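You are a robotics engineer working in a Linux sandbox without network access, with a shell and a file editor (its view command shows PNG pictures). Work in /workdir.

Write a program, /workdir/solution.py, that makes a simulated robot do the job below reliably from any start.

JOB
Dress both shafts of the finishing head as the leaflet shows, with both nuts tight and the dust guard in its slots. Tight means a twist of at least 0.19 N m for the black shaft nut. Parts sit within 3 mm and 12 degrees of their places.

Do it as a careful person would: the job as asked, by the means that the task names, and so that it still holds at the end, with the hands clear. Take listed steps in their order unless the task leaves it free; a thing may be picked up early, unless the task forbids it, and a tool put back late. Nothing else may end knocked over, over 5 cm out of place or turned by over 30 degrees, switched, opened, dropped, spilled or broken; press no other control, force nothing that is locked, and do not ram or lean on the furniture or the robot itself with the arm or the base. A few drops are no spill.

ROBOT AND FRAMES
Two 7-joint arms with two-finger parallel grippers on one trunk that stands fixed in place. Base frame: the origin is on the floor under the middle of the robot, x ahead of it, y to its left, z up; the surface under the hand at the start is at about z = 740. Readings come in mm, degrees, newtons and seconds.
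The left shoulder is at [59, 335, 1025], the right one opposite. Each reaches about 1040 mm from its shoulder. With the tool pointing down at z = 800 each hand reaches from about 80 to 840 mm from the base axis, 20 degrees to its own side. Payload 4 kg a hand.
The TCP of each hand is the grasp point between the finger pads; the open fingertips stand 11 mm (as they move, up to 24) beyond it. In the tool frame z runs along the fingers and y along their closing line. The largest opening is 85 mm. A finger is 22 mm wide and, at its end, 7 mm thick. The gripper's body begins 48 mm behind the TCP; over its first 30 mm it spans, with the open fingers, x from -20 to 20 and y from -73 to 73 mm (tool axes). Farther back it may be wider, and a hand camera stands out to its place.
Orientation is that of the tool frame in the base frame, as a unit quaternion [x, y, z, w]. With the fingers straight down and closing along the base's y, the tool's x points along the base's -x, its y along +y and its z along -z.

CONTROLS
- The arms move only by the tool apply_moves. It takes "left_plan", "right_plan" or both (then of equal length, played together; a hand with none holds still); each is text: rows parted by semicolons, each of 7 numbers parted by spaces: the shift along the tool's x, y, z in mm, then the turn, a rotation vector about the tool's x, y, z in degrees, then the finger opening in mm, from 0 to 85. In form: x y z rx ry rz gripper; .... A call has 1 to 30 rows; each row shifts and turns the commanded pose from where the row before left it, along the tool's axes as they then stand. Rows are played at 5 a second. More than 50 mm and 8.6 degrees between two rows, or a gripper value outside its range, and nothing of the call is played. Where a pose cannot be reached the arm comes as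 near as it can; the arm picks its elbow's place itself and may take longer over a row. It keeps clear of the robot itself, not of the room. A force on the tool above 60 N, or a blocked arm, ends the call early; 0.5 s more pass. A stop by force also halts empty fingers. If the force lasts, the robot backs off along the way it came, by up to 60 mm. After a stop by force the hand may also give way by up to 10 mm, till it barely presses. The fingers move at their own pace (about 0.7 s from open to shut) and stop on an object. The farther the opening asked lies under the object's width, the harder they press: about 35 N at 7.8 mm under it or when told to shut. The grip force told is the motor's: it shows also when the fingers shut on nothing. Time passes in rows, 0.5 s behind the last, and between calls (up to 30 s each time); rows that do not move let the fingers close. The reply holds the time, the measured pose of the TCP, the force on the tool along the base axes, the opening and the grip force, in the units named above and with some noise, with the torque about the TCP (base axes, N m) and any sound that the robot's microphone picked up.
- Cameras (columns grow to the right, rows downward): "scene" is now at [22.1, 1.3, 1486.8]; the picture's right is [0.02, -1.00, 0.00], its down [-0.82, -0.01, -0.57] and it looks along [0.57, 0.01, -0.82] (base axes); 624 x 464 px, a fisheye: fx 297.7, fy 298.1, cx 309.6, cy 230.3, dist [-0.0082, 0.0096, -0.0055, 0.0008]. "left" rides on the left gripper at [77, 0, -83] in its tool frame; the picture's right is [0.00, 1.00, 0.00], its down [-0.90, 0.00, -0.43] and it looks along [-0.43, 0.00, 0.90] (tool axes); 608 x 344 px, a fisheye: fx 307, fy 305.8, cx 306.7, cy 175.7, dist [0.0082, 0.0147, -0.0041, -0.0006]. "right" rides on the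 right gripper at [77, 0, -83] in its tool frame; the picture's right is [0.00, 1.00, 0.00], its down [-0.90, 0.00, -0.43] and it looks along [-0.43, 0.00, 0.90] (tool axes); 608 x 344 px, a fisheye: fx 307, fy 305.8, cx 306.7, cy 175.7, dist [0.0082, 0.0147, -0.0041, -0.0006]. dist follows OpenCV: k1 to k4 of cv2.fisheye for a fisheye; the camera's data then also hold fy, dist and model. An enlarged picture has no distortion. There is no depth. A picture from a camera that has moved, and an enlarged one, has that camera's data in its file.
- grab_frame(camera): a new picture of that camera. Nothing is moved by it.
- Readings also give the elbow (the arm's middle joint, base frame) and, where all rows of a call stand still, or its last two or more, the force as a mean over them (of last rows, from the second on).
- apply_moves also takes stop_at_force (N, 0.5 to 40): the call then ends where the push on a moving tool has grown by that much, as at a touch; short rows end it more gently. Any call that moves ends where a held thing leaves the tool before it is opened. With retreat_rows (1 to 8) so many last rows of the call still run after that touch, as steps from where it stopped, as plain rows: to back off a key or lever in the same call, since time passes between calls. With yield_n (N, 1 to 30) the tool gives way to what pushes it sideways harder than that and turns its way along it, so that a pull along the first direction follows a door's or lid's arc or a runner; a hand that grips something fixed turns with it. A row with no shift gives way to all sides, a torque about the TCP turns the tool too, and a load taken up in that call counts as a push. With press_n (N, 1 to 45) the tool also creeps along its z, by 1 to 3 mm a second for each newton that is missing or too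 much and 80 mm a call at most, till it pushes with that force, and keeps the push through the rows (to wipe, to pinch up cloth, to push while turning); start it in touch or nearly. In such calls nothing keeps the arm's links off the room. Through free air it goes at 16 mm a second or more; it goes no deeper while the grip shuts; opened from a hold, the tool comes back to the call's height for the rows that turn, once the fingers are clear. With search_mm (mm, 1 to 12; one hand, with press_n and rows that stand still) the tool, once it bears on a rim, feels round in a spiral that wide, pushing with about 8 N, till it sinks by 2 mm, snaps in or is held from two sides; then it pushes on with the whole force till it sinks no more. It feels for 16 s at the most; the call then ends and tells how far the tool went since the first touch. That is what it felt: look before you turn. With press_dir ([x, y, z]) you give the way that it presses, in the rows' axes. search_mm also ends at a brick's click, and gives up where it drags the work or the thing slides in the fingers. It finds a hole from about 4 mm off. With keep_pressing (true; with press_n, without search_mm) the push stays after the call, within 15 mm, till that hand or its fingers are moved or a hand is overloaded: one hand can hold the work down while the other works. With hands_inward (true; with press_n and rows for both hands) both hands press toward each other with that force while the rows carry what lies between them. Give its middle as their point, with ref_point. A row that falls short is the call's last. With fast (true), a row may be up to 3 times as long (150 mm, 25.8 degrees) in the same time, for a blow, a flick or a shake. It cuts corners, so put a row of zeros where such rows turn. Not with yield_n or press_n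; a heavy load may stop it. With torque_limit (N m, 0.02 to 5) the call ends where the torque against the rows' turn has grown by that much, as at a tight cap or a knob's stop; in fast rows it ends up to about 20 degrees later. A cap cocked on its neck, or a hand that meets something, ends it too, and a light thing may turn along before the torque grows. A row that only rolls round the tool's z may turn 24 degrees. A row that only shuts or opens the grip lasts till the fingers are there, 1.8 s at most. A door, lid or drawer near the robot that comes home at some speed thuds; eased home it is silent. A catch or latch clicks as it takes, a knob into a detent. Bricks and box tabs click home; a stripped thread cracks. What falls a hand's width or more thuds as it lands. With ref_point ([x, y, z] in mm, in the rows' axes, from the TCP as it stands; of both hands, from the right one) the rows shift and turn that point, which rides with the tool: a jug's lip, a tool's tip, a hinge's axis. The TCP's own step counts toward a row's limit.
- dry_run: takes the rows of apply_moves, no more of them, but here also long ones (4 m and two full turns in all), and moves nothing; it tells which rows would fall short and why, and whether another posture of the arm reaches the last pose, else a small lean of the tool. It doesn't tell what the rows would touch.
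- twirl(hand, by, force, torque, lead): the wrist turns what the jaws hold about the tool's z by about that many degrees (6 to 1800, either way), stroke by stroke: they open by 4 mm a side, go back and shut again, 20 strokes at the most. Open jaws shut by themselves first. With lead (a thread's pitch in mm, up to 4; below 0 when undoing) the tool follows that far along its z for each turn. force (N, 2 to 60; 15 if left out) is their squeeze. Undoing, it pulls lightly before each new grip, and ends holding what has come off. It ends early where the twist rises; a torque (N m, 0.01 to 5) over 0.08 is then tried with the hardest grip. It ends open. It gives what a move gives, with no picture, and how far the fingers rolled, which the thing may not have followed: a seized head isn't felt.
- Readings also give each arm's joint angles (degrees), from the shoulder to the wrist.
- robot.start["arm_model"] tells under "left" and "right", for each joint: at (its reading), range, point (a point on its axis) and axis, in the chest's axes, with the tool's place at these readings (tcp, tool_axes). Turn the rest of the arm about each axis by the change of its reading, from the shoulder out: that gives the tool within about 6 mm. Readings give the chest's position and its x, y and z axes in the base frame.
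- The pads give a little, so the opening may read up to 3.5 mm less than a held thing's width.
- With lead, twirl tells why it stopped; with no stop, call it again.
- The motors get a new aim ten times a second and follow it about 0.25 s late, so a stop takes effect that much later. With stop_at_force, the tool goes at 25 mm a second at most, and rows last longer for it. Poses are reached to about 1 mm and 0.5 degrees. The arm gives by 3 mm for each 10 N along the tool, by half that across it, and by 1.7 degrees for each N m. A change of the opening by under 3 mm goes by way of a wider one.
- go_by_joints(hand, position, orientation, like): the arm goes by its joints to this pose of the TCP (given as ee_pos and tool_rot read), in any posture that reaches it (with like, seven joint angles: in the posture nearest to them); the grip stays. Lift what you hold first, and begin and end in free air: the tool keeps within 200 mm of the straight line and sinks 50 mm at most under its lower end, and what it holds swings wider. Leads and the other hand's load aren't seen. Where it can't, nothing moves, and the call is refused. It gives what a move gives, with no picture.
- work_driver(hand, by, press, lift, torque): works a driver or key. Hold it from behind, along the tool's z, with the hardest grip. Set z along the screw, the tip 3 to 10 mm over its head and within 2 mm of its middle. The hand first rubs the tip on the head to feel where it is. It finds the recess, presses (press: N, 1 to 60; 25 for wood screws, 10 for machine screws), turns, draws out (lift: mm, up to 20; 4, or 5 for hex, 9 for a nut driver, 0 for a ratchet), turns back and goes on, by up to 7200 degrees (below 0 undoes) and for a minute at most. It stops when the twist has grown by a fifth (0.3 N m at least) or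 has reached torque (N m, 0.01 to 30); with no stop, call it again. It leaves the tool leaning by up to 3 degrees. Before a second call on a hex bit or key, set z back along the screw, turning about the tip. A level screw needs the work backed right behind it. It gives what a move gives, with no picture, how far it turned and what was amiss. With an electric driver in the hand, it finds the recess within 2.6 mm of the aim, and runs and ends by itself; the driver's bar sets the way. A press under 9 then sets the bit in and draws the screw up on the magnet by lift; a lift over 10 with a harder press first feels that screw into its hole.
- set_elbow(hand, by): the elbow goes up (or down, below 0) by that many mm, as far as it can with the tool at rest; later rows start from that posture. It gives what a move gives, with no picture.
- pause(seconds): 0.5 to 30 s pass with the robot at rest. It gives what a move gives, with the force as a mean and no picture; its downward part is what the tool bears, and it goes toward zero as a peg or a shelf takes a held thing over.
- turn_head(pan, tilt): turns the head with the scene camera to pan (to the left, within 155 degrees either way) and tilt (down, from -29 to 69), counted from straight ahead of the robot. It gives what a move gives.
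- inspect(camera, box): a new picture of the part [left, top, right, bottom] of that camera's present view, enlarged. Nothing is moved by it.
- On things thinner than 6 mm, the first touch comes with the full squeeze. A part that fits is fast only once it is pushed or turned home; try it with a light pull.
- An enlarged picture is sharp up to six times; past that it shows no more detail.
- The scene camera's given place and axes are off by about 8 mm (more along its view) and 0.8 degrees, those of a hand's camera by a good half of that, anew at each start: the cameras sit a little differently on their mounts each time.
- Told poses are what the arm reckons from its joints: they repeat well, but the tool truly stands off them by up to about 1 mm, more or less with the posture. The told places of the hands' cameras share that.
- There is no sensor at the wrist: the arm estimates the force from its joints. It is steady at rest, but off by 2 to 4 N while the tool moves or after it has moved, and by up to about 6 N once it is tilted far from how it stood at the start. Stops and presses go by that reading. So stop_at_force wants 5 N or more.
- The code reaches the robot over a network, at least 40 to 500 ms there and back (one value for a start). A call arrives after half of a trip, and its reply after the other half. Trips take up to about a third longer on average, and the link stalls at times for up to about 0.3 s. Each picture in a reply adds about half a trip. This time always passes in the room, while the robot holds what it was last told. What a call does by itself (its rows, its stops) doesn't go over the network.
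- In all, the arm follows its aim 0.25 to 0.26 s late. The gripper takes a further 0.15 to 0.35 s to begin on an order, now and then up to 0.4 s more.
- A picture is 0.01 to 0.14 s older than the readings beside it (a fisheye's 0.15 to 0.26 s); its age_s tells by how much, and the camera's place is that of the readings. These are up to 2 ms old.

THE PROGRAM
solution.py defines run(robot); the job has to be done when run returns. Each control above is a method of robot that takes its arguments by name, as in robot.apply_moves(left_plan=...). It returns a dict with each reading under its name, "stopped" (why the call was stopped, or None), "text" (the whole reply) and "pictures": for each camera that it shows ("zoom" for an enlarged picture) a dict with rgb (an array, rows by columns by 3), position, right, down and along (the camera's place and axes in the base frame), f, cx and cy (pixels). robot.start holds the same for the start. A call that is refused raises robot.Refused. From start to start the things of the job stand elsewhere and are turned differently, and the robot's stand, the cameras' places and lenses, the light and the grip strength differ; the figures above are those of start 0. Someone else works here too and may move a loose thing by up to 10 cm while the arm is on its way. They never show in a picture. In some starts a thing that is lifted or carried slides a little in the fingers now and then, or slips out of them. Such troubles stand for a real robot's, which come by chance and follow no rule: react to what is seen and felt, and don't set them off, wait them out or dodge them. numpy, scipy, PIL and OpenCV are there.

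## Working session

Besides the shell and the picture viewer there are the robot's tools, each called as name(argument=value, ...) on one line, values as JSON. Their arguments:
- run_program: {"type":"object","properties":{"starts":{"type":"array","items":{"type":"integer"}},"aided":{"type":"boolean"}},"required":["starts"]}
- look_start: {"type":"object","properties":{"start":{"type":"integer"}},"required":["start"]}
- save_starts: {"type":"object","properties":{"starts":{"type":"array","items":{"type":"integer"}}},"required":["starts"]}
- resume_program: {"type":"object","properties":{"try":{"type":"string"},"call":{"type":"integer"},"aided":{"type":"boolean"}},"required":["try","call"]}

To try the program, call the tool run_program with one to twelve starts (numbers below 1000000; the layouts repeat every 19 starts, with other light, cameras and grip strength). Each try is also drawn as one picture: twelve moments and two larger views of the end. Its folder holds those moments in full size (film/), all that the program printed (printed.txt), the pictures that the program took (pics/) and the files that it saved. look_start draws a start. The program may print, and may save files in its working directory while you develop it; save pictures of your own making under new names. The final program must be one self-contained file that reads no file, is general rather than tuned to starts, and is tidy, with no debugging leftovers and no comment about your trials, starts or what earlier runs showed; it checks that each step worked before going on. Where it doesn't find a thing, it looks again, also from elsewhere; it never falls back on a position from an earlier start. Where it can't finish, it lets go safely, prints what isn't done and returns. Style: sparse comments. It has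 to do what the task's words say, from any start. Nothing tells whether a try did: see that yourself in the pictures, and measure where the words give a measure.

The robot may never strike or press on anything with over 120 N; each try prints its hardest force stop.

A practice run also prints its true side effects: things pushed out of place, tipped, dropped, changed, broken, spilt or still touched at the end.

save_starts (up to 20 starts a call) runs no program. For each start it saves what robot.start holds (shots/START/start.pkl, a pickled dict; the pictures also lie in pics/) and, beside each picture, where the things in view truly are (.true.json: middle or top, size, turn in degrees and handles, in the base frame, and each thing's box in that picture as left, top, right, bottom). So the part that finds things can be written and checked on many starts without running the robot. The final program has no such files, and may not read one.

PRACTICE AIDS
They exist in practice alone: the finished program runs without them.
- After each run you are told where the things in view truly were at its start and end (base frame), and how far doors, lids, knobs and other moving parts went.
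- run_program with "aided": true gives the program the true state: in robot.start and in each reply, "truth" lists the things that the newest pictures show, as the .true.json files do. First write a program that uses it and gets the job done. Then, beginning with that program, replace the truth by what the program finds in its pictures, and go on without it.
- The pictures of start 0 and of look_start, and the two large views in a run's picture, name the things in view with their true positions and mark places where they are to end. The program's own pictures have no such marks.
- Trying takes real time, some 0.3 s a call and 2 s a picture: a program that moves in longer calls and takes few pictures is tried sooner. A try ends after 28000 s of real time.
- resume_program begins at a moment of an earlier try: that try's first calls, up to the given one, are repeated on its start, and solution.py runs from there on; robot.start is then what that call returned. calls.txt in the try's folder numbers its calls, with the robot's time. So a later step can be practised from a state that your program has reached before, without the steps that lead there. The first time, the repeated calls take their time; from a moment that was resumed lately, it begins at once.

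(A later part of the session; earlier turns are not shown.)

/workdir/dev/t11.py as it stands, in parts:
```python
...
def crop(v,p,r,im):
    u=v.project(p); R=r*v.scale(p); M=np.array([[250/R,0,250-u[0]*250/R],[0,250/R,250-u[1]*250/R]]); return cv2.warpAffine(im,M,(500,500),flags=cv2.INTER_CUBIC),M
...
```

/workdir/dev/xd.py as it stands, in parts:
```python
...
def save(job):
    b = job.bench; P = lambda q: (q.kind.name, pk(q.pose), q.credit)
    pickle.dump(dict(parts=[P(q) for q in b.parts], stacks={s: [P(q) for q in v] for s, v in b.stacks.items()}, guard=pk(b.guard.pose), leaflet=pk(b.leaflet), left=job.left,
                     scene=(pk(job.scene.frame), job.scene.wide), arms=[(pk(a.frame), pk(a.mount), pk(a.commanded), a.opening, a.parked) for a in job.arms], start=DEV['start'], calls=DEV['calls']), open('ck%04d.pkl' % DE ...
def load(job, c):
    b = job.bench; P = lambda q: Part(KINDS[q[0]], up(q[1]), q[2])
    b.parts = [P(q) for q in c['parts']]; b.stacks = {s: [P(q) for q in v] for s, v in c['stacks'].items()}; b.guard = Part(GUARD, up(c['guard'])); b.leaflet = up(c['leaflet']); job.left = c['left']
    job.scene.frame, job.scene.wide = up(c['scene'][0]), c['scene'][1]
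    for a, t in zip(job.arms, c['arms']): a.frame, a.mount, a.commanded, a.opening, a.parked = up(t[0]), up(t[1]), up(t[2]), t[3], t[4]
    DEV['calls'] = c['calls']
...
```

run_program(starts=[104,105,106,107], aided=false)

```text
start 104: the program ran to its end; ended at 1536 s after 643 calls; force stops 0; side effects: none; picture: runs/041_start104/film.png
truly, at the start (base frame, mm): steel flange middle [471.0, 120.0, 758.0], turned 84.0 degrees; red scouring drum middle [626.0, 263.0, 770.0], turned 1.0 degrees; orange spacer middle [422.0, -24.0, 760.0], turned 177.0 degrees; blue scouring drum middle [332.0, 253.0, 764.0], turned -74.0 degrees; orange spacer middle [383.0, -77.0, 760.0], turned 88.0 degrees; brass edge burnisher middle [503.0, 205.0, 763.0], turned -108.0 degrees; steel flange middle [330.0, 6.0, 744.0], turned 115.0 degrees; steel flange middle [323.0, 176.0, 744.0], turned -170.0 degrees; black bristle wheel middle [683.0, -339.0, 765.0], turned -42.0 degrees; orange spacer middle [545.0, -265.0, 760.0], turned -90.0 degrees; white cloth mop middle [420.0, -422.0, 769.0], turned 68.0 degrees; orange spacer middle [700.0, -233.0, 746.0], turned 73.0 degrees; green felt wheel middle [410.0, -260.0, 768.0], turned -55.0 degrees; steel flange middle [602.0, 105.0, 758.0], turned -109.0 degrees; yellow dust guard middle [622.0, -80.0, 806.0], turned -90.0 degrees; black shaft nut middle [394.0, 125.0, 762.0], turned 147.0 degrees
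truly, at the end (base frame, mm): steel flange middle [516.0, -148.0, 798.0], turned 84.0 degrees; red scouring drum middle [515.0, -13.0, 819.0], turned 0.0 degrees; orange spacer middle [516.0, -12.0, 885.0], turned -152.0 degrees; blue scouring drum middle [515.0, -13.0, 863.0], turned 180.0 degrees; orange spacer middle [514.0, -148.0, 841.0], turned 98.0 degrees; brass edge burnisher middle [516.0, -12.0, 900.0], turned -90.0 degrees; steel flange middle [515.0, -12.0, 913.0], turned 73.0 degrees; steel flange middle [515.0, -148.0, 921.0], turned 89.0 degrees; black bristle wheel middle [515.0, -148.0, 819.0], turned -90.0 degrees; orange spacer middle [514.0, -148.0, 883.0], turned -141.0 degrees; white cloth mop middle [515.0, -148.0, 862.0], turned 93.0 degrees; green felt wheel middle [515.0, -148.0, 902.0], turned 0.0 degrees; steel flange middle [515.0, -12.0, 798.0], turned -130.0 degrees; yellow dust guard middle [574.0, -81.0, 816.0], turned -90.0 degrees; black shaft nut middle [515.0, -12.0, 927.0], turned 138.0 degrees; black shaft nut middle [515.0, -148.0, 935.0], turned 79.0 degrees
The finishing head is dressed.

start 105: the program ran to its end; ended at 1396 s after 669 calls; force stops 0; side effects: none; picture: runs/041_start105/film.png
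truly, at the start (base frame, mm): steel flange middle [506.0, 20.0, 758.0], turned -171.0 degrees; red scouring drum middle [695.0, 280.0, 770.0], turned -70.0 degrees; orange spacer middle [500.0, -115.0, 760.0], turned -90.0 degrees; blue scouring drum middle [447.0, 288.0, 768.0], turned 142.0 degrees; orange spacer middle [430.0, -336.0, 746.0], turned -82.0 degrees; brass edge burnisher middle [598.0, 310.0, 763.0], turned -97.0 degrees; steel flange middle [422.0, 140.0, 744.0], turned 110.0 degrees; steel flange middle [598.0, 200.0, 758.0], turned 84.0 degrees; black bristle wheel middle [762.0, -337.0, 769.0], turned 33.0 degrees; orange spacer middle [630.0, -202.0, 760.0], turned -176.0 degrees; white cloth mop middle [539.0, -402.0, 766.0], turned -160.0 degrees; orange spacer middle [705.0, -215.0, 760.0], turned -90.0 degrees; green felt wheel middle [510.0, -210.0, 768.0], turned -55.0 degrees; steel flange middle [710.0, 148.0, 758.0], turned -33.0 degrees; yellow dust guard middle [722.0, -30.0, 806.0], turned -90.0 degrees; black shaft nut middle [435.0, 68.0, 748.0], turned -154.0 degrees
truly, at the end (base frame, mm): steel flange middle [615.0, 38.0, 913.0], turned -162.0 degrees; red scouring drum middle [615.0, 38.0, 819.0], turned -90.0 degrees; orange spacer middle [615.0, -98.0, 841.0], turned -69.0 degrees; blue scouring drum middle [615.0, 38.0, 863.0], turned 90.0 degrees; orange spacer middle [615.0, 38.0, 885.0], turned -92.0 degrees; brass edge burnisher middle [615.0, 38.0, 900.0], turned -90.0 degrees; steel flange middle [615.0, -97.0, 921.0], turned 98.0 degrees; steel flange middle [615.0, -97.0, 798.0], turned 51.0 degrees; black bristle wheel middle [615.0, -98.0, 819.0], turned 90.0 degrees; orange spacer middle [614.0, -98.0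, 883.0], turned -147.0 degrees; white cloth mop middle [615.0, -98.0, 862.0], turned -90.0 degrees; orange spacer middle [614.0, 38.0, 841.0], turned -61.0 degrees; green felt wheel middle [615.0, -98.0, 902.0], turned -90.0 degrees; steel flange middle [615.0, 37.0, 798.0], turned -44.0 degrees; yellow dust guard middle [674.0, -30.0, 816.0], turned -90.0 degrees; black shaft nut middle [615.0, 38.0, 927.0], turned 178.0 degrees
Trying again because the orange spacer is not where it was.
The finishing head is dressed.

start 106: the program ran to its end; ended at 1427 s after 650 calls; force stops 0; side effects: none; picture: runs/041_start106/film.png
truly, at the start (base frame, mm): steel flange middle [498.0, 52.0, 758.0], turned 4.0 degrees; red scouring drum middle [728.0, 225.0, 770.0], turned 0.0 degrees; orange spacer middle [501.0, -95.0, 760.0], turned 68.0 degrees; blue scouring drum middle [456.0, 264.0, 770.0], turned -48.0 degrees; orange spacer middle [655.0, -255.0, 760.0], turned -18.0 degrees; brass edge burnisher middle [624.0, 286.0, 761.0], turned -157.0 degrees; steel flange middle [582.0, 186.0, 758.0], turned 90.0 degrees; steel flange middle [426.0, 83.0, 744.0], turned -53.0 degrees; black bristle wheel middle [772.0, -354.0, 767.0], turned 169.0 degrees; orange spacer middle [804.0, -264.0, 746.0], turned -1.0 degrees; white cloth mop middle [560.0, -420.0, 769.0], turned 18.0 degrees; orange spacer middle [763.0, -195.0, 755.0], turned -98.0 degrees; green felt wheel middle [510.0, -260.0, 768.0], turned -55.0 degrees; steel flange middle [673.0, 89.0, 758.0], turned -99.0 degrees; yellow dust guard middle [722.0, -80.0, 806.0], turned -90.0 degrees; black shaft nut middle [431.0, -94.0, 748.0], turned 57.0 degrees
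truly, at the end (base frame, mm): steel flange middle [615.0, -147.0, 798.0], turned 23.0 degrees; red scouring drum middle [616.0, -12.0, 819.0], turned 0.0 degrees; orange spacer middle [615.0, -11.0, 885.0], turned 100.0 degrees; blue scouring drum middle [615.0, -12.0, 863.0], turned -91.0 degrees; orange spacer middle [615.0, -147.0, 841.0], turned -20.0 degrees; brass edge burnisher middle [615.0, -12.0, 900.0], turned 90.0 degrees; steel flange middle [615.0, -12.0, 913.0], turned 78.0 degrees; steel flange middle [615.0, -147.0, 921.0], turned -54.0 degrees; black bristle wheel middle [615.0, -148.0, 819.0], turned 180.0 degrees; orange spacer middle [615.0, -11.0, 841.0], turned 17.0 degrees; white cloth mop middle [615.0, -147.0, 862.0], turned 0.0 degrees; green felt wheel middle [615.0, -148.0, 902.0], turned 0.0 degrees; steel flange middle [615.0, -11.0, 798.0], turned -107.0 degrees; yellow dust guard middle [674.0, -80.0, 816.0], turned -90.0 degrees; black shaft nut middle [615.0, -148.0, 935.0], turned 78.0 degrees; black shaft nut middle [615.0, -12.0, 927.0], turned -94.0 degrees
The finishing head is dressed.

start 107: the program ran to its end; ended at 1364 s after 613 calls; force stops 0; side effects: none; picture: runs/041_start107/film.png
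truly, at the start (base frame, mm): steel flange middle [471.0, -129.0, 744.0], turned -42.0 degrees; red scouring drum middle [699.0, 125.0, 770.0], turned -47.0 degrees; orange spacer middle [660.0, -359.0, 760.0], turned -116.0 degrees; blue scouring drum middle [483.0, 167.0, 764.0], turned -80.0 degrees; orange spacer middle [751.0, -378.0, 760.0], turned -174.0 degrees; brass edge burnisher middle [489.0, 91.0, 758.0], turned -175.0 degrees; steel flange middle [594.0, 8.0, 758.0], turned -146.0 degrees; steel flange middle [680.0, 8.0, 758.0], turned 104.0 degrees; black bristle wheel middle [736.0, -498.0, 770.0], turned 76.0 degrees; white cloth mop middle [501.0, -496.0, 768.0], turned 76.0 degrees; orange spacer middle [845.0, -362.0, 746.0], turned -5.0 degrees; green felt wheel middle [560.0, -360.0, 768.0], turned -55.0 degrees; steel flange middle [745.0, 30.0, 758.0], turned -90.0 degrees; yellow dust guard middle [772.0, -180.0, 806.0], turned -90.0 degrees; black shaft nut middle [473.0, -33.0, 748.0], turned 124.0 degrees; black shaft nut middle [560.0, -176.0, 762.0], turned 77.0 degrees
truly, at the end (base frame, mm): steel flange middle [665.0, -248.0, 921.0], turned -52.0 degrees; red scouring drum middle [665.0, -111.0, 819.0], turned -90.0 degrees; orange spacer middle [665.0, -111.0, 841.0], turned -96.0 degrees; blue scouring drum middle [665.0, -112.0, 863.0], turned 180.0 degrees; orange spacer middle [665.0, -247.0, 841.0], turned -164.0 degrees; brass edge burnisher middle [665.0, -111.0, 900.0], turned 179.0 degrees; steel flange middle [665.0, -112.0, 913.0], turned -156.0 degrees; steel flange middle [665.0, -111.0, 798.0], turned 94.0 degrees; black bristle wheel middle [665.0, -248.0, 819.0], turned 90.0 degrees; white cloth mop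 middle [665.0, -247.0, 862.0], turned 91.0 degrees; orange spacer middle [665.0, -112.0, 885.0], turned 5.0 degrees; green felt wheel middle [665.0, -247.0, 902.0], turned 0.0 degrees; steel flange middle [665.0, -247.0, 798.0], turned -110.0 degrees; yellow dust guard middle [724.0, -179.0, 816.0], turned -90.0 degrees; black shaft nut middle [665.0, -248.0, 935.0], turned 114.0 degrees; black shaft nut middle [665.0, -112.0, 927.0], turned 97.0 degrees
The finishing head is dressed.
```

```bash
cd /workdir && cat > dev/last4.py <<'E'
import sys, glob
from PIL import Image
run, starts = sys.argv[1], sys.argv[2:]
o = Image.new('RGB', (1280, 476 * ((len(starts) + 1) // 2)))
for i, s in enumerate(starts):
    a = Image.open(sorted(glob.glob(f'/workdir/runs/{run}_start{s}/film/11_*'))[0])
    w, h = a.size
    o.paste(a.crop((int(w*.25), int(h*.15), int(w*.75), int(h*.65))).resize((640, 476), Image.LANCZOS), ((i % 2) * 640, (i // 2) * 476))
o.save('/tmp/a.png')
E
python dev/last4.py 041 104 105 106 107; for s in 104 105 106 107; do echo == $s; grep twirl runs/041_start$s/calls.txt | awk '{printf "%s ", $2}'; echo; done; sed -n '/def twirl/,/^$/p' solution.py
```

```text
== 104
1063.7 1124.3 1193.2 1212.9 1322.2 1383.0 1451.8 1471.5 
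== 105
914.3 974.3 1042.2 1061.1 1167.4 1227.0 1286.7 1307.6 1326.1 
== 106
969.8 1029.7 1089.7 1110.5 1126.3 1223.9 1284.0 1343.0 1364.2 1381.0 
== 107
914.8 974.9 1043.5 1062.4 1162.9 1222.7 1290.6 1309.4 
    def twirl(self, by, torque):
        """Turn what is between the fingers along its thread, with the wrist wound back first; why it stopped."""
        roll = self.chain.forward(self.joints)[1][3:, 6]
        wound = self.joints[6] * np.sign(roll @ self.measured.z) + np.sign(by) * 90
        self.glide(*[self.aim @ spin(-share * wound) for share in (0.5, 1)])
        reply = self.link('twirl', hand=self.name, by=by, torque=torque, lead=np.sign(by) * PITCH)
        self.anchor()
        self.grip(self.opening)
        return reply['stopped'] or ''
```

View /tmp/a.png

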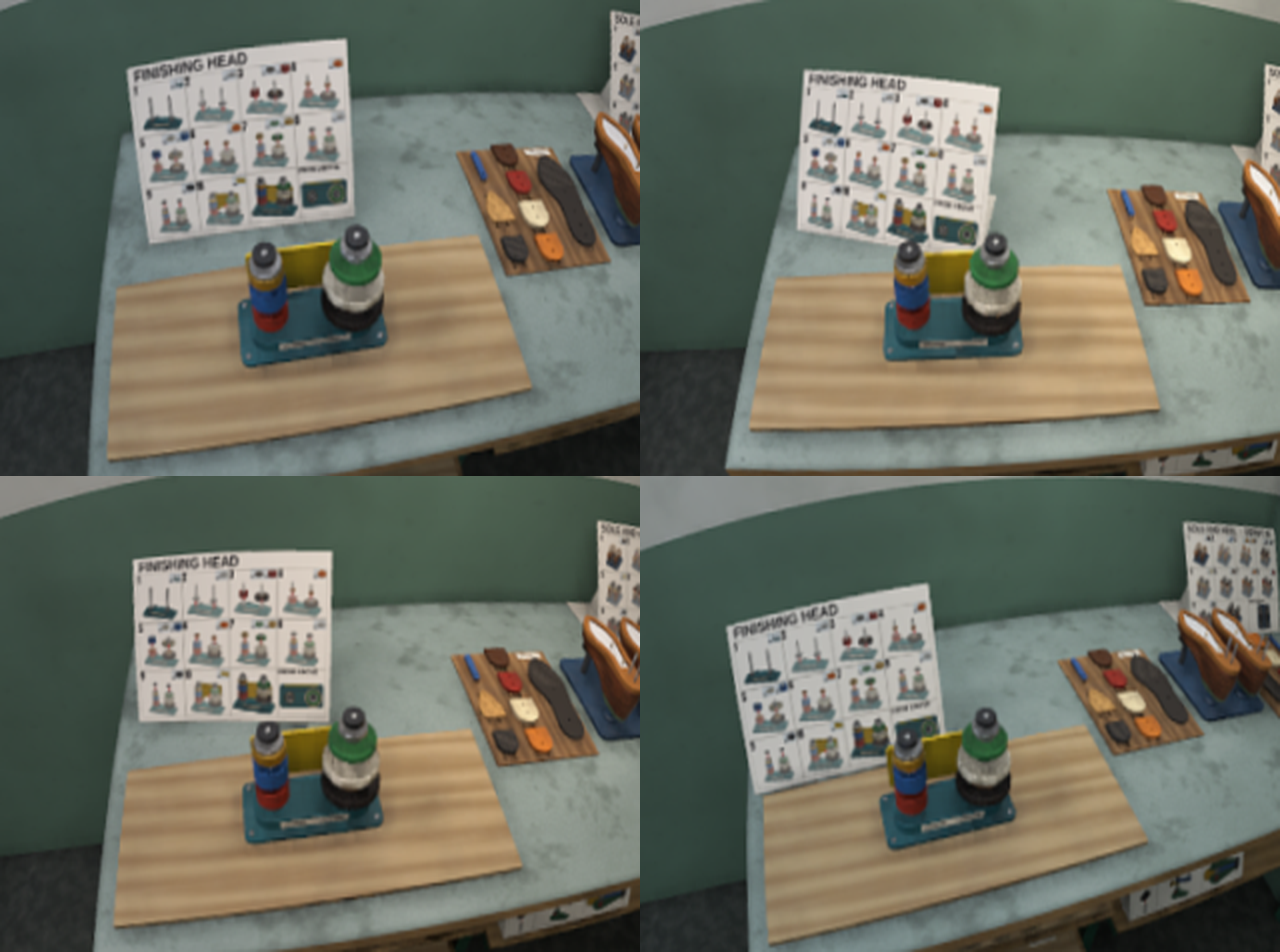

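run_program(starts=[108,109,110,111], aided=false)

```text
start 108: the program ran to its end; ended at 1309 s after 617 calls; force stops 0; side effects: none; picture: runs/042_start108/film.png
truly, at the start (base frame, mm): steel flange middle [328.0, 100.0, 744.0], turned -62.0 degrees; red scouring drum middle [509.0, 174.0, 770.0], turned -157.0 degrees; orange spacer middle [568.0, -216.0, 760.0], turned -76.0 degrees; blue scouring drum middle [364.0, 257.0, 770.0], turned -65.0 degrees; orange spacer middle [490.0, -215.0, 760.0], turned -90.0 degrees; brass edge burnisher middle [499.0, 343.0, 758.0], turned -162.0 degrees; steel flange middle [415.0, 128.0, 758.0], turned -163.0 degrees; steel flange middle [600.0, 179.0, 758.0], turned -93.0 degrees; black bristle wheel middle [644.0, -328.0, 770.0], turned 89.0 degrees; orange spacer middle [346.0, 33.0, 754.0], turned 102.0 degrees; white cloth mop middle [429.0, -412.0, 765.0], turned -116.0 degrees; orange spacer middle [664.0, -157.0, 755.0], turned 46.0 degrees; green felt wheel middle [410.0, -210.0, 768.0], turned -55.0 degrees; steel flange middle [408.0, -64.0, 758.0], turned 101.0 degrees; yellow dust guard middle [622.0, -30.0, 806.0], turned -90.0 degrees; black shaft nut middle [415.0, 38.0, 762.0], turned 174.0 degrees
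truly, at the end (base frame, mm): steel flange middle [515.0, -98.0, 921.0], turned 47.0 degrees; red scouring drum middle [515.0, 38.0, 819.0], turned 179.0 degrees; orange spacer middle [515.0, 38.0, 841.0], turned -65.0 degrees; blue scouring drum middle [515.0, 38.0, 863.0], turned -90.0 degrees; orange spacer middle [515.0, 38.0, 885.0], turned -42.0 degrees; brass edge burnisher middle [515.0, 38.0, 900.0], turned 90.0 degrees; steel flange middle [515.0, 39.0, 798.0], turned 177.0 degrees; steel flange middle [515.0, 38.0, 913.0], turned -104.0 degrees; black bristle wheel middle [515.0, -98.0, 819.0], turned 91.0 degrees; orange spacer middle [515.0, -99.0, 883.0], turned -135.0 degrees; white cloth mop middle [515.0, -98.0, 862.0], turned -90.0 degrees; green felt wheel middle [515.0, -98.0, 902.0], turned 0.0 degrees; steel flange middle [516.0, -98.0, 798.0], turned 121.0 degrees; yellow dust guard middle [574.0, -31.0, 816.0], turned -90.0 degrees; black shaft nut middle [515.0, 38.0, 927.0], turned -164.0 degrees; black shaft nut middle [515.0, -98.0, 935.0], turned 157.0 degrees
The finishing head is dressed.

start 109: the program ran to its end; ended at 1498 s after 647 calls; force stops 0; side effects: none; picture: runs/042_start109/film.png
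truly, at the start (base frame, mm): steel flange middle [597.0, 210.0, 758.0], turned -163.0 degrees; red scouring drum middle [720.0, 198.0, 770.0], turned -178.0 degrees; orange spacer middle [446.0, 3.0, 754.0], turned -21.0 degrees; blue scouring drum middle [509.0, 186.0, 770.0], turned -42.0 degrees; brass edge burnisher middle [561.0, 295.0, 758.0], turned -109.0 degrees; steel flange middle [421.0, 207.0, 744.0], turned 99.0 degrees; steel flange middle [580.0, 100.0, 758.0], turned -24.0 degrees; black bristle wheel middle [738.0, -390.0, 770.0], turned 120.0 degrees; orange spacer middle [584.0, -275.0, 760.0], turned 19.0 degrees; white cloth mop middle [538.0, -462.0, 765.0], turned -21.0 degrees; orange spacer middle [754.0, -266.0, 760.0], turned -96.0 degrees; green felt wheel middle [472.0, -250.0, 768.0], turned -97.0 degrees; steel flange middle [680.0, 109.0, 758.0], turned 139.0 degrees; yellow dust guard middle [722.0, -80.0, 806.0], turned -90.0 degrees; black shaft nut middle [419.0, -169.0, 748.0], turned -64.0 degrees; black shaft nut middle [492.0, 61.0, 762.0], turned 124.0 degrees
truly, at the end (base frame, mm): steel flange middle [615.0, -12.0, 913.0], turned 177.0 degrees; red scouring drum middle [615.0, -11.0, 819.0], turned -180.0 degrees; orange spacer middle [615.0, -11.0, 885.0], turned -164.0 degrees; blue scouring drum middle [616.0, -12.0, 863.0], turned -90.0 degrees; brass edge burnisher middle [615.0, -11.0, 900.0], turned -180.0 degrees; steel flange middle [615.0, -148.0, 921.0], turned 90.0 degrees; steel flange middle [615.0, -147.0, 798.0], turned -64.0 degrees; black bristle wheel middle [615.0, -148.0, 819.0], turned 179.0 degrees; orange spacer middle [615.0, -147.0, 841.0], turned 10.0 degrees; white cloth mop middle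 [615.0, -148.0, 862.0], turned 90.0 degrees; orange spacer middle [615.0, -11.0, 841.0], turned -76.0 degrees; green felt wheel middle [615.0, -147.0, 902.0], turned -90.0 degrees; steel flange middle [615.0, -11.0, 798.0], turned 132.0 degrees; yellow dust guard middle [674.0, -79.0, 816.0], turned -90.0 degrees; black shaft nut middle [615.0, -12.0, 927.0], turned -54.0 degrees; black shaft nut middle [615.0, -148.0, 935.0], turned 105.0 degrees
The finishing head is dressed.

start 110: the program ran to its end; ended at 2006 s after 829 calls; force stops 0; side effects: none; picture: runs/042_start110/film.png
truly, at the start (base frame, mm): steel flange middle [279.0, 68.0, 744.0], turned 36.0 degrees; red scouring drum middle [535.0, 324.0, 770.0], turned -177.0 degrees; orange spacer middle [323.0, -346.0, 760.0], turned -108.0 degrees; blue scouring drum middle [333.0, 322.0, 770.0], turned 66.0 degrees; orange spacer middle [262.0, -189.0, 746.0], turned 78.0 degrees; brass edge burnisher middle [424.0, 300.0, 763.0], turned 136.0 degrees; steel flange middle [270.0, 153.0, 744.0], turned 57.0 degrees; steel flange middle [452.0, 180.0, 758.0], turned -90.0 degrees; black bristle wheel middle [615.0, -337.0, 768.0], turned -131.0 degrees; orange spacer middle [568.0, -160.0, 760.0], turned 3.0 degrees; white cloth mop middle [452.0, -409.0, 765.0], turned -19.0 degrees; orange spacer middle [471.0, -283.0, 760.0], turned -123.0 degrees; green felt wheel middle [360.0, -210.0, 768.0], turned -55.0 degrees; steel flange middle [573.0, 122.0, 758.0], turned 10.0 degrees; yellow dust guard middle [572.0, -30.0, 806.0], turned -90.0 degrees; black shaft nut middle [387.0, 175.0, 762.0], turned 117.0 degrees
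truly, at the end (base frame, mm): steel flange middle [465.0, -98.0, 921.0], turned 124.0 degrees; red scouring drum middle [465.0, 38.0, 819.0], turned -180.0 degrees; orange spacer middle [466.0, -98.0, 883.0], turned -68.0 degrees; blue scouring drum middle [465.0, 38.0, 863.0], turned 1.0 degrees; orange spacer middle [465.0, 39.0, 885.0], turned 108.0 degrees; brass edge burnisher middle [465.0, 39.0, 900.0], turned 90.0 degrees; steel flange middle [465.0, 39.0, 913.0], turned -44.0 degrees; steel flange middle [464.0, -98.0, 798.0], turned -61.0 degrees; black bristle wheel middle [465.0, -98.0, 819.0], turned -90.0 degrees; orange spacer middle [466.0, 38.0, 841.0], turned -38.0 degrees; white cloth mop middle [465.0, -98.0, 862.0], turned 0.0 degrees; orange spacer middle [465.0, -98.0, 841.0], turned -108.0 degrees; green felt wheel middle [465.0, -98.0, 902.0], turned 0.0 degrees; steel flange middle [465.0, 38.0, 798.0], turned -21.0 degrees; yellow dust guard middle [524.0, -30.0, 816.0], turned -90.0 degrees; black shaft nut middle [465.0, 38.0, 927.0], turned 107.0 degrees
Trying again because the left arm did not arrive: None.
The finishing head is dressed.

start 111: the program ran to its end; ended at 1346 s after 628 calls; force stops 0; side effects: none; picture: runs/042_start111/film.png
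truly, at the start (base frame, mm): steel flange middle [322.0, -61.0, 744.0], turned -103.0 degrees; red scouring drum middle [614.0, 343.0, 766.0], turned 89.0 degrees; orange spacer middle [326.0, 80.0, 746.0], turned -116.0 degrees; blue scouring drum middle [397.0, 319.0, 770.0], turned -84.0 degrees; orange spacer middle [490.0, -215.0, 760.0], turned -90.0 degrees; brass edge burnisher middle [525.0, 310.0, 763.0], turned -159.0 degrees; steel flange middle [350.0, 187.0, 756.0], turned -2.0 degrees; steel flange middle [485.0, 154.0, 758.0], turned 0.0 degrees; black bristle wheel middle [582.0, -346.0, 770.0], turned -95.0 degrees; orange spacer middle [375.0, -241.0, 760.0], turned -135.0 degrees; white cloth mop middle [372.0, -373.0, 769.0], turned -23.0 degrees; orange spacer middle [693.0, -199.0, 746.0], turned -25.0 degrees; green felt wheel middle [346.0, -158.0, 766.0], turned -96.0 degrees; steel flange middle [627.0, 263.0, 758.0], turned 172.0 degrees; yellow dust guard middle [622.0, -30.0, 806.0], turned -90.0 degrees; black shaft nut middle [391.0, 121.0, 762.0], turned 15.0 degrees
truly, at the end (base frame, mm): steel flange middle [516.0, 38.0, 913.0], turned 27.0 degrees; red scouring drum middle [515.0, 38.0, 819.0], turned 0.0 degrees; orange spacer middle [516.0, -98.0, 883.0], turned -16.0 degrees; blue scouring drum middle [515.0, 39.0, 863.0], turned -90.0 degrees; orange spacer middle [515.0, -98.0, 841.0], turned -140.0 degrees; brass edge burnisher middle [515.0, 38.0, 900.0], turned -179.0 degrees; steel flange middle [515.0, -98.0, 921.0], turned 107.0 degrees; steel flange middle [516.0, -98.0, 798.0], turned 11.0 degrees; black bristle wheel middle [515.0, -98.0, 819.0], turned 0.0 degrees; orange spacer middle [514.0, 38.0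, 885.0], turned -85.0 degrees; white cloth mop middle [515.0, -98.0, 862.0], turned 0.0 degrees; green felt wheel middle [515.0, -98.0, 902.0], turned -1.0 degrees; steel flange middle [515.0, 37.0, 798.0], turned 82.0 degrees; yellow dust guard middle [574.0, -29.0, 816.0], turned -90.0 degrees; black shaft nut middle [515.0, 38.0, 927.0], turned 17.0 degrees; black shaft nut middle [515.0, -98.0, 935.0], turned -85.0 degrees
Trying again because twirl was refused: the controller broke the call off; the robot may have moved.
Trying again because the right arm did not arrive: None.
The finishing head is dressed.
```

```bash
cd /workdir && python dev/last4.py 042 108 109 110 111; for s in 108 109 110 111; do echo == $s; grep twirl runs/042_start$s/calls.txt | awk '{printf "%s:%s ", $1, $2}'; echo; done; echo; sed -n '500,600p' runs/042_start111/calls.txt | cut -c1-150; cat src/d_arm.py | sed -n 1,330p | grep -n -i -B3 -A12 'did not arrive\|refused'
```

```text
== 108
522:864.8 527:922.9 532:990.1 536:1008.5 575:1108.4 580:1167.2 585:1233.9 589:1252.2 
== 109
553:1022.7 558:1084.0 563:1151.8 567:1171.0 605:1283.8 610:1343.6 615:1412.9 619:1432.8 
== 110
715:1462.7 720:1522.6 725:1591.4 729:1610.1 733:1632.3 737:1652.0 783:1789.7 788:1851.7 793:1920.5 797:1940.3 
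== 111
519:875.9 524:935.6 529:1003.4 533:1022.3 572:1134.0 577:1191.8 595:1279.1 599:1296.7 

500 804.6 s apply_moves
501 806.0 s apply_moves
502 806.1 s dry_run
503 808.9 s apply_moves
504 809.9 s pause
505 810.0 s inspect
506 811.2 s apply_moves
507 812.6 s apply_moves
508 813.8 s apply_moves
509 814.7 s apply_moves
510 815.0 s dry_run
511 816.0 s apply_moves
512 817.0 s pause
513 817.1 s inspect
514 817.5 s dry_run
515 818.9 s apply_moves
516 820.0 s pause
517 821.3 s apply_moves
518 824.3 s apply_moves
519 875.9 s twirl
520 876.6 s apply_moves
521 876.7 s inspect
522 878.2 s apply_moves
523 883.9 s apply_moves
524 935.6 s twirl
525 936.3 s apply_moves
526 936.4 s inspect
527 937.5 s apply_moves
528 943.3 s apply_moves
529 1003.4 s twirl
530 1004.2 s apply_moves
531 1004.3 s inspect
532 1009.2 s apply_moves
533 1022.3 s twirl
534 1023.1 s apply_moves
535 1024.1 s apply_moves
536 1024.5 s dry_run
537 1026.0 s apply_moves
538 1037.2 s go_by_joints
539 1037.4 s dry_run
540 1040.8 s apply_moves
541 1041.8 s pause
542 1041.9 s inspect
543 1042.7 s dry_run
544 1047.1 s apply_moves
545 1048.1 s pause
546 1048.2 s inspect
547 1048.8 s dry_run
548 1053.0 s apply_moves
549 1054.0 s pause
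550 1055.0 s apply_moves
551 1056.9 s apply_moves
552 1058.3 s apply_moves
553 1059.8 s apply_moves
554 1061.2 s apply_moves
555 1061.3 s dry_run
556 1065.5 s apply_moves
557 1066.5 s pause
558 1066.6 s inspect
559 1067.8 s apply_moves
560 1069.2 s apply_moves
561 1070.3 s apply_moves
562 1071.3 s apply_moves
563 1071.6 s dry_run
564 1073.1 s apply_moves
565 1074.2 s pause
566 1074.2 s inspect
567 1074.6 s dry_run
568 1076.0 s apply_moves
569 1077.1 s pause
570 1078.6 s apply_moves
571 1082.3 s apply_moves
572 1134.0 s twirl
573 1134.7 s apply_moves
574 1134.8 s inspect
575 1136.0 s apply_moves
576 1141.4 s apply_moves
577 1191.8 s twirl
578 1193.1 s apply_moves
579 1193.2 s inspect
580 1194.4 s apply_moves
581 1200.1 s apply_moves
582 1249.1 s apply_moves
583 1249.4 s dry_run
584 1251.0 s apply_moves
585 1252.0 s pause
586 1252.4 s dry_run
587 1253.3 s apply_moves
588 1254.4 s pause
589 1254.4 s inspect
590 1254.8 s dry_run
591 1256.9 s apply_moves
592 1258.0 s pause
593 1259.3 s apply_moves
594 1263.1 s apply_moves
595 1279.1 s twirl
596 1279.8 s apply_moves
597 1279.9 s inspect
598 1284.0 s apply_moves
599 1296.7 s twirl
600 1297.5 s apply_moves
19-    def __call__(self, control, **arguments):
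20-        try:
21-            reply = getattr(self.robot, control)(**arguments)
22:        except self.robot.Refused as refusal:
23:            raise Trouble(f'{control} was refused: {refusal}') from refusal
24-        if 'left_ee_pos' in reply:
25-            self.readings = reply
26-        return reply
27-
28-
29-class Chain:
30-    """An arm's kinematics in the base frame; it takes the least joint motion, as the robot does."""
31-
32-    def __init__(self, start, side):
33-        model = start['arm_model'][side]
34-        chest = Pose(start['chest position'], np.array(start['chest axes']).T)
35-        self.zero, self.limits = np.array(model['at']), np.array(model['range'])
```

View /tmp/a.png

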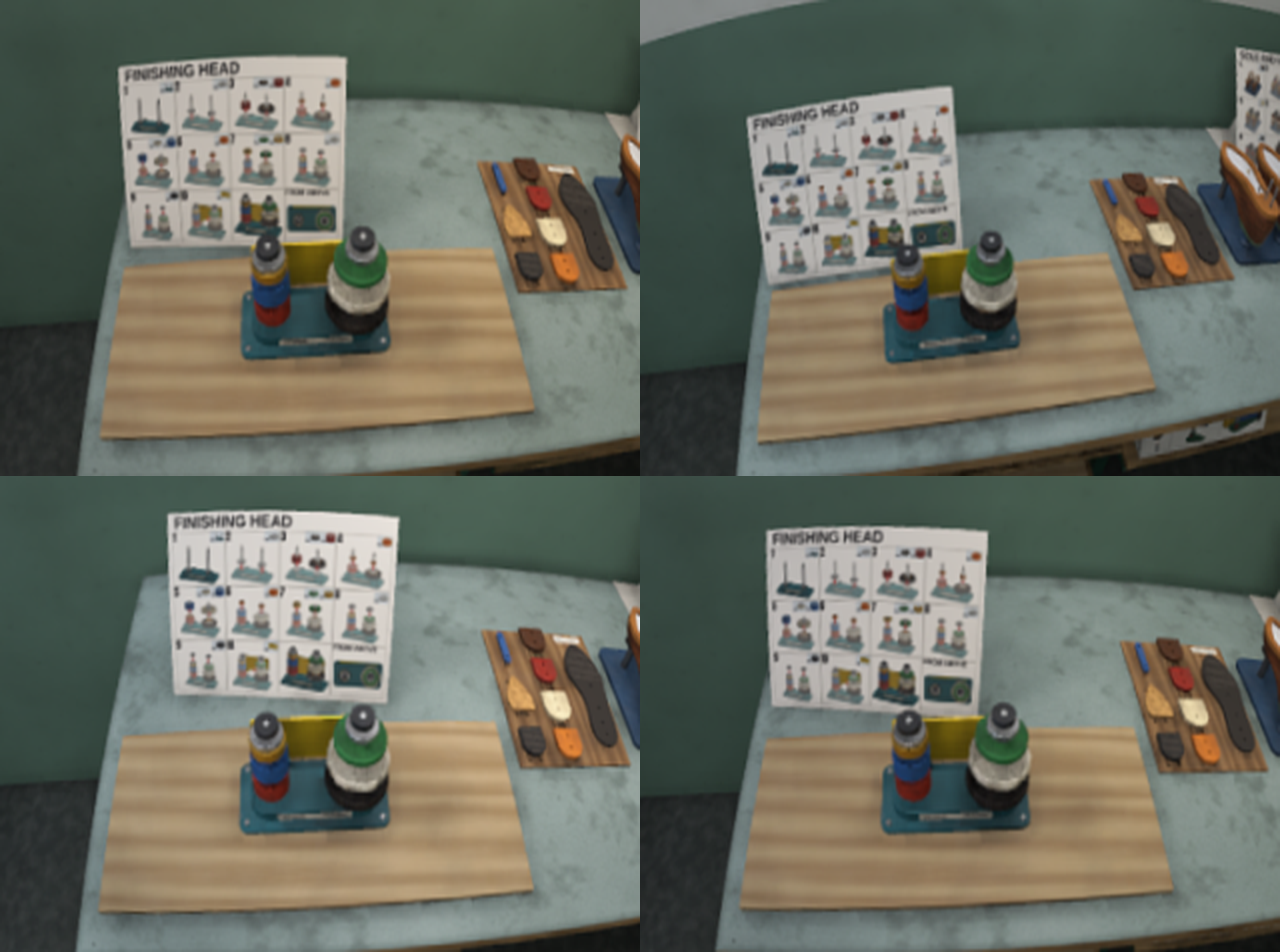

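```bash
cd /workdir && grep -n -B22 -A3 'did not arrive' solution.py | sed -n 1,70p; python - <<'E'
import re
L=[l.split() for l in open('/workdir/runs/042_start110/calls.txt') if l[0].isdigit()]
t=[float(l[1]) for l in L]
for i in range(1,len(L)):
    if t[i]-t[i-1]>14 and L[i][3]!='twirl': print(L[i], round(t[i]-t[i-1],1))
E
```

```text
1556-            for way in ways if arm.load else ways[:3]:
1557-                legs = self.planner.route(arm, way, shape, skip)
1558-                if legs and arm.reaches(legs + way[1:]):
1559-                    return self.arrive(arm, legs)
1560-            descents = (descent for way in ways for descent in islice(self.planner.descents(arm, way, shape, skip), 2))
1561-            refused = []
1562-            for posture, legs in islice(descents, 4):
1563-                self.rise(arm)
1564-                if arm.hop(legs[0], posture):
1565-                    return self.arrive(arm, legs[1:])
1566-                refused.append(posture)
1567-            if not refused:
1568-                break
1569-            arm.unwind(refused[0])
1570-        arm.setbacks += 1.5
1571-        raise Trouble(f'the {arm.name} arm finds no clear way')
1572-
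1573-    @staticmethod
1574-    def arrive(arm, legs):
1575-        reply = arm.glide(*legs, speed=0.7 if arm.load else 1)
1576-        arm.rest()
1577-        if reply['stopped'] or arm.pose.gap(legs[-1])[0] > 8:
1578:            raise Trouble(f'the {arm.name} arm did not arrive: {reply["stopped"]}')
1579-
1580-    def rise(self, arm):
1581-        for _ in range(4):
['251', '490.8', 's', 'apply_moves'] 18.1
['424', '839.7', 's', 'apply_moves'] 22.5
['445', '894.4', 's', 'apply_moves'] 22.5
['486', '983.3', 's', 'apply_moves'] 23.2
['817', '1994.0', 's', 'apply_moves'] 18.4
```

View /workdir/runs/042_start110/film.png

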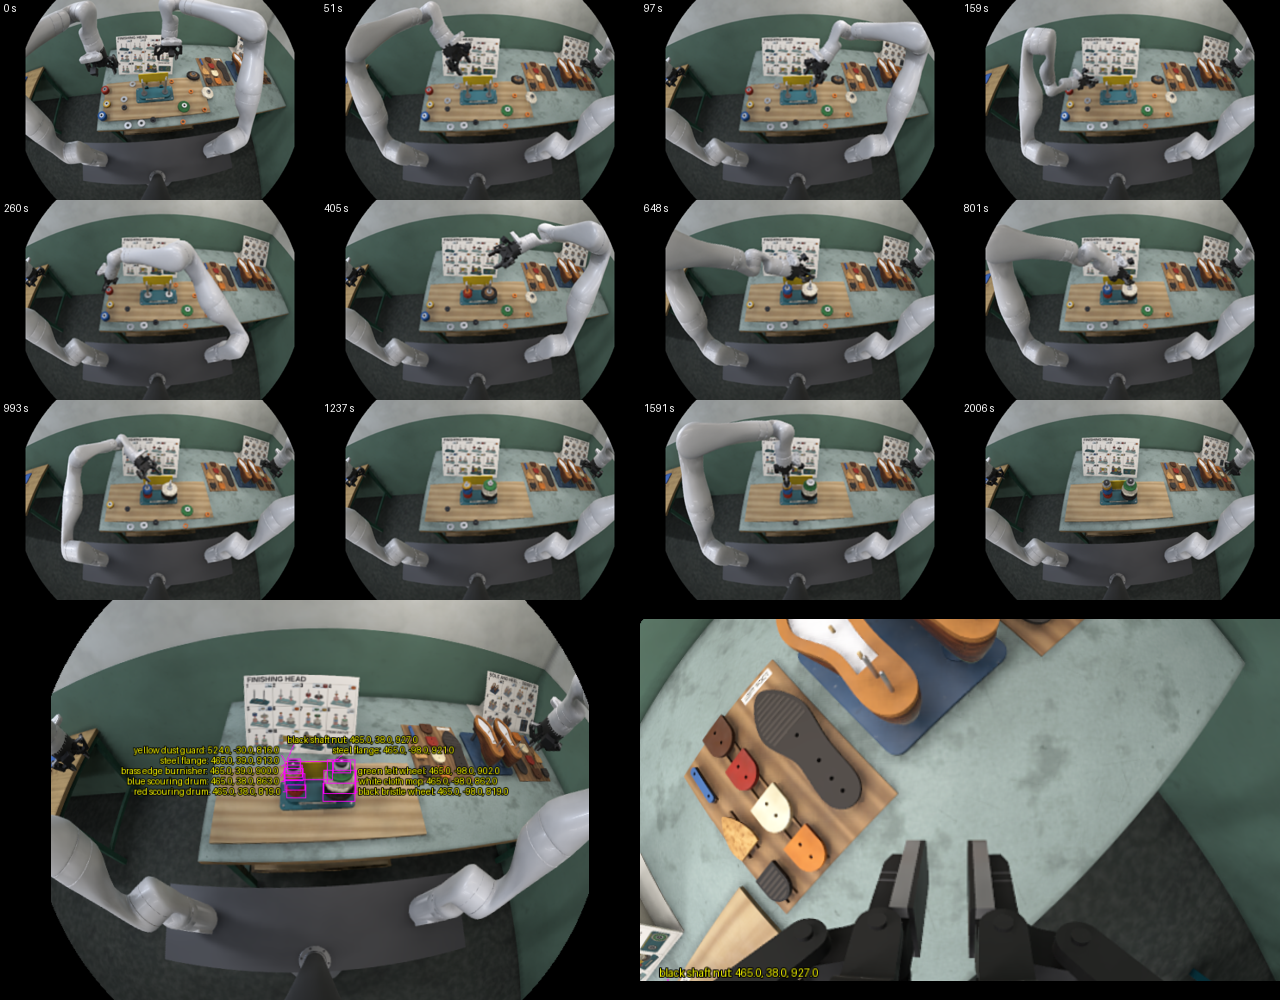

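```bash
cd /workdir && ls runs/042_start110/pics | tail -40 | tr '\n' ' '; echo; f=$(ls runs/042_start110/pics/*zoom.json | tail -8 | head -1); cat $f; echo; python - <<'E'
import json,glob,numpy as np
from PIL import Image, ImageDraw
heads={'040_start100':(465,-80),'040_start101':(615,-130),'040_start102':(565,-30),'040_start103':(615,20),'041_start105':(615,-30),'042_start110':(465,-30)}
o=Image.new('RGB',(1320,880))
for i,(r,(hx,hy)) in enumerate(heads.items()):
    for j,(dy,z) in enumerate(((68,927),(-68,935))):
        P=np.array([hx,hy+dy,z],float); best=None
        for f in sorted(glob.glob(f'runs/{r}/pics/*zoom.json')):
            c=json.load(open(f))
            pos=np.array(c['position']); al=np.array(c['along'])
            d=P-pos
            if np.linalg.norm(d)<150 and d@al/np.linalg.norm(d)>0.97: best=(f,c)
        if not best: print(r,j,'none'); continue
        f,c=best; im=Image.open(f.replace('.json','.png')).convert('RGB')
        print(r,j,f,im.size)
        im.thumbnail((330,290)); ImageDraw.Draw(im).text((4,4),f'{r[-3:]} {"left" if j==0 else "right"}',fill=(255,255,0))
        k=i*2+j; o.paste(im,((k%4)*330,(k//4)*293))
o.save('/tmp/a.png')
E
```

```text
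742_zoom.json 742_zoom.png 747_zoom.json 747_zoom.png 759_zoom.json 759_zoom.png 768_zoom.json 768_zoom.png 777_zoom.json 777_zoom.png 782_zoom.json 782_zoom.png 788_zoom.json 788_zoom.png 796_zoom.json 796_zoom.png 807_zoom.json 807_zoom.png 811_zoom.json 811_zoom.png 834_zoom.json 834_zoom.png 843_zoom.json 843_zoom.png 852_zoom.json 852_zoom.png 857_zoom.json 857_zoom.png 863_zoom.json 863_zoom.png 871_zoom.json 871_zoom.png 879_zoom.json 879_zoom.png 882_zoom.json 882_zoom.png 887_zoom.json 887_zoom.png 893_zoom.json 893_zoom.png 
{"position": [482.2, -173.6, 1041.8], "right": [-0.9734, -0.2288, -0.0075], "down": [-0.2093, 0.8765, 0.4335], "along": [-0.0928, 0.4237, -0.9011], "f": 824.3, "cx": 358.5, "cy": 138.6, "age_s": 0.197}
040_start100 0 runs/040_start100/pics/639_zoom.json (608, 608)
040_start100 1 runs/040_start100/pics/716_zoom.json (608, 608)
040_start101 0 runs/040_start101/pics/597_zoom.json (608, 608)
040_start101 1 runs/040_start101/pics/650_zoom.json (608, 608)
040_start102 0 runs/040_start102/pics/614_zoom.json (608, 608)
040_start102 1 runs/040_start102/pics/671_zoom.json (608, 608)
040_start103 0 runs/040_start103/pics/640_zoom.json (608, 608)
040_start103 1 runs/040_start103/pics/696_zoom.json (608, 608)
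041_start105 0 runs/041_start105/pics/623_zoom.json (608, 608)
041_start105 1 runs/041_start105/pics/686_zoom.json (608, 608)
042_start110 0 runs/042_start110/pics/796_zoom.json (608, 608)
042_start110 1 runs/042_start110/pics/863_zoom.json (608, 608)
```

View /tmp/a.png

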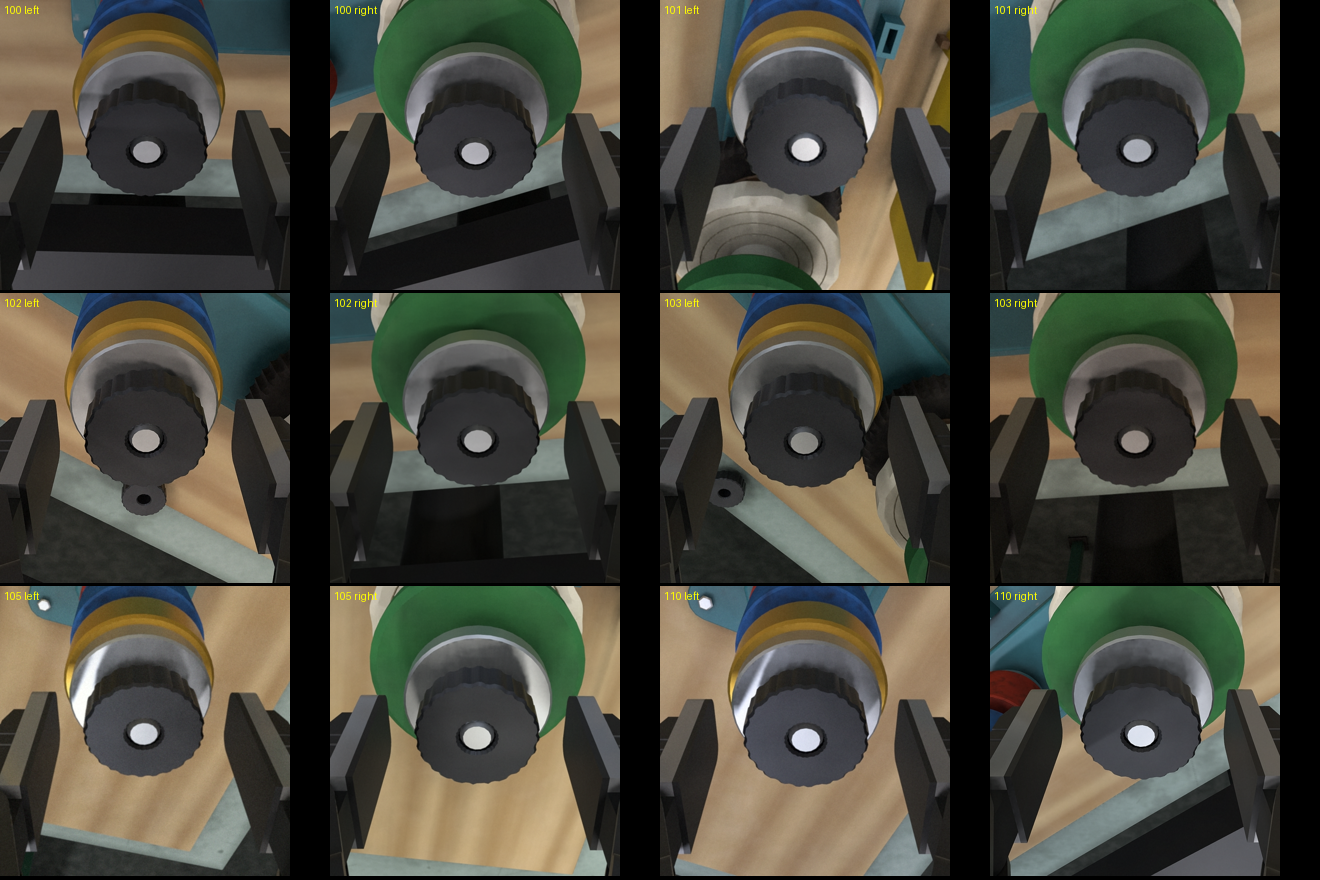

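```bash
cd /workdir && for r in runs/040_start100 runs/041_start104 runs/042_start111; do cmp solution.py $r/solution.py && echo same; done; cat runs/04[012]_start*/printed.txt | sort | uniq -c
```

```text
same
same
same
     12 The finishing head is dressed.
      1 Trying again because the left arm did not arrive: None.
      1 Trying again because the orange spacer is not where it was.
      1 Trying again because the right arm did not arrive: None.
      2 Trying again because the steel flange slipped out of the fingers.
      1 Trying again because twirl was refused: the controller broke the call off; the robot may have moved.
```

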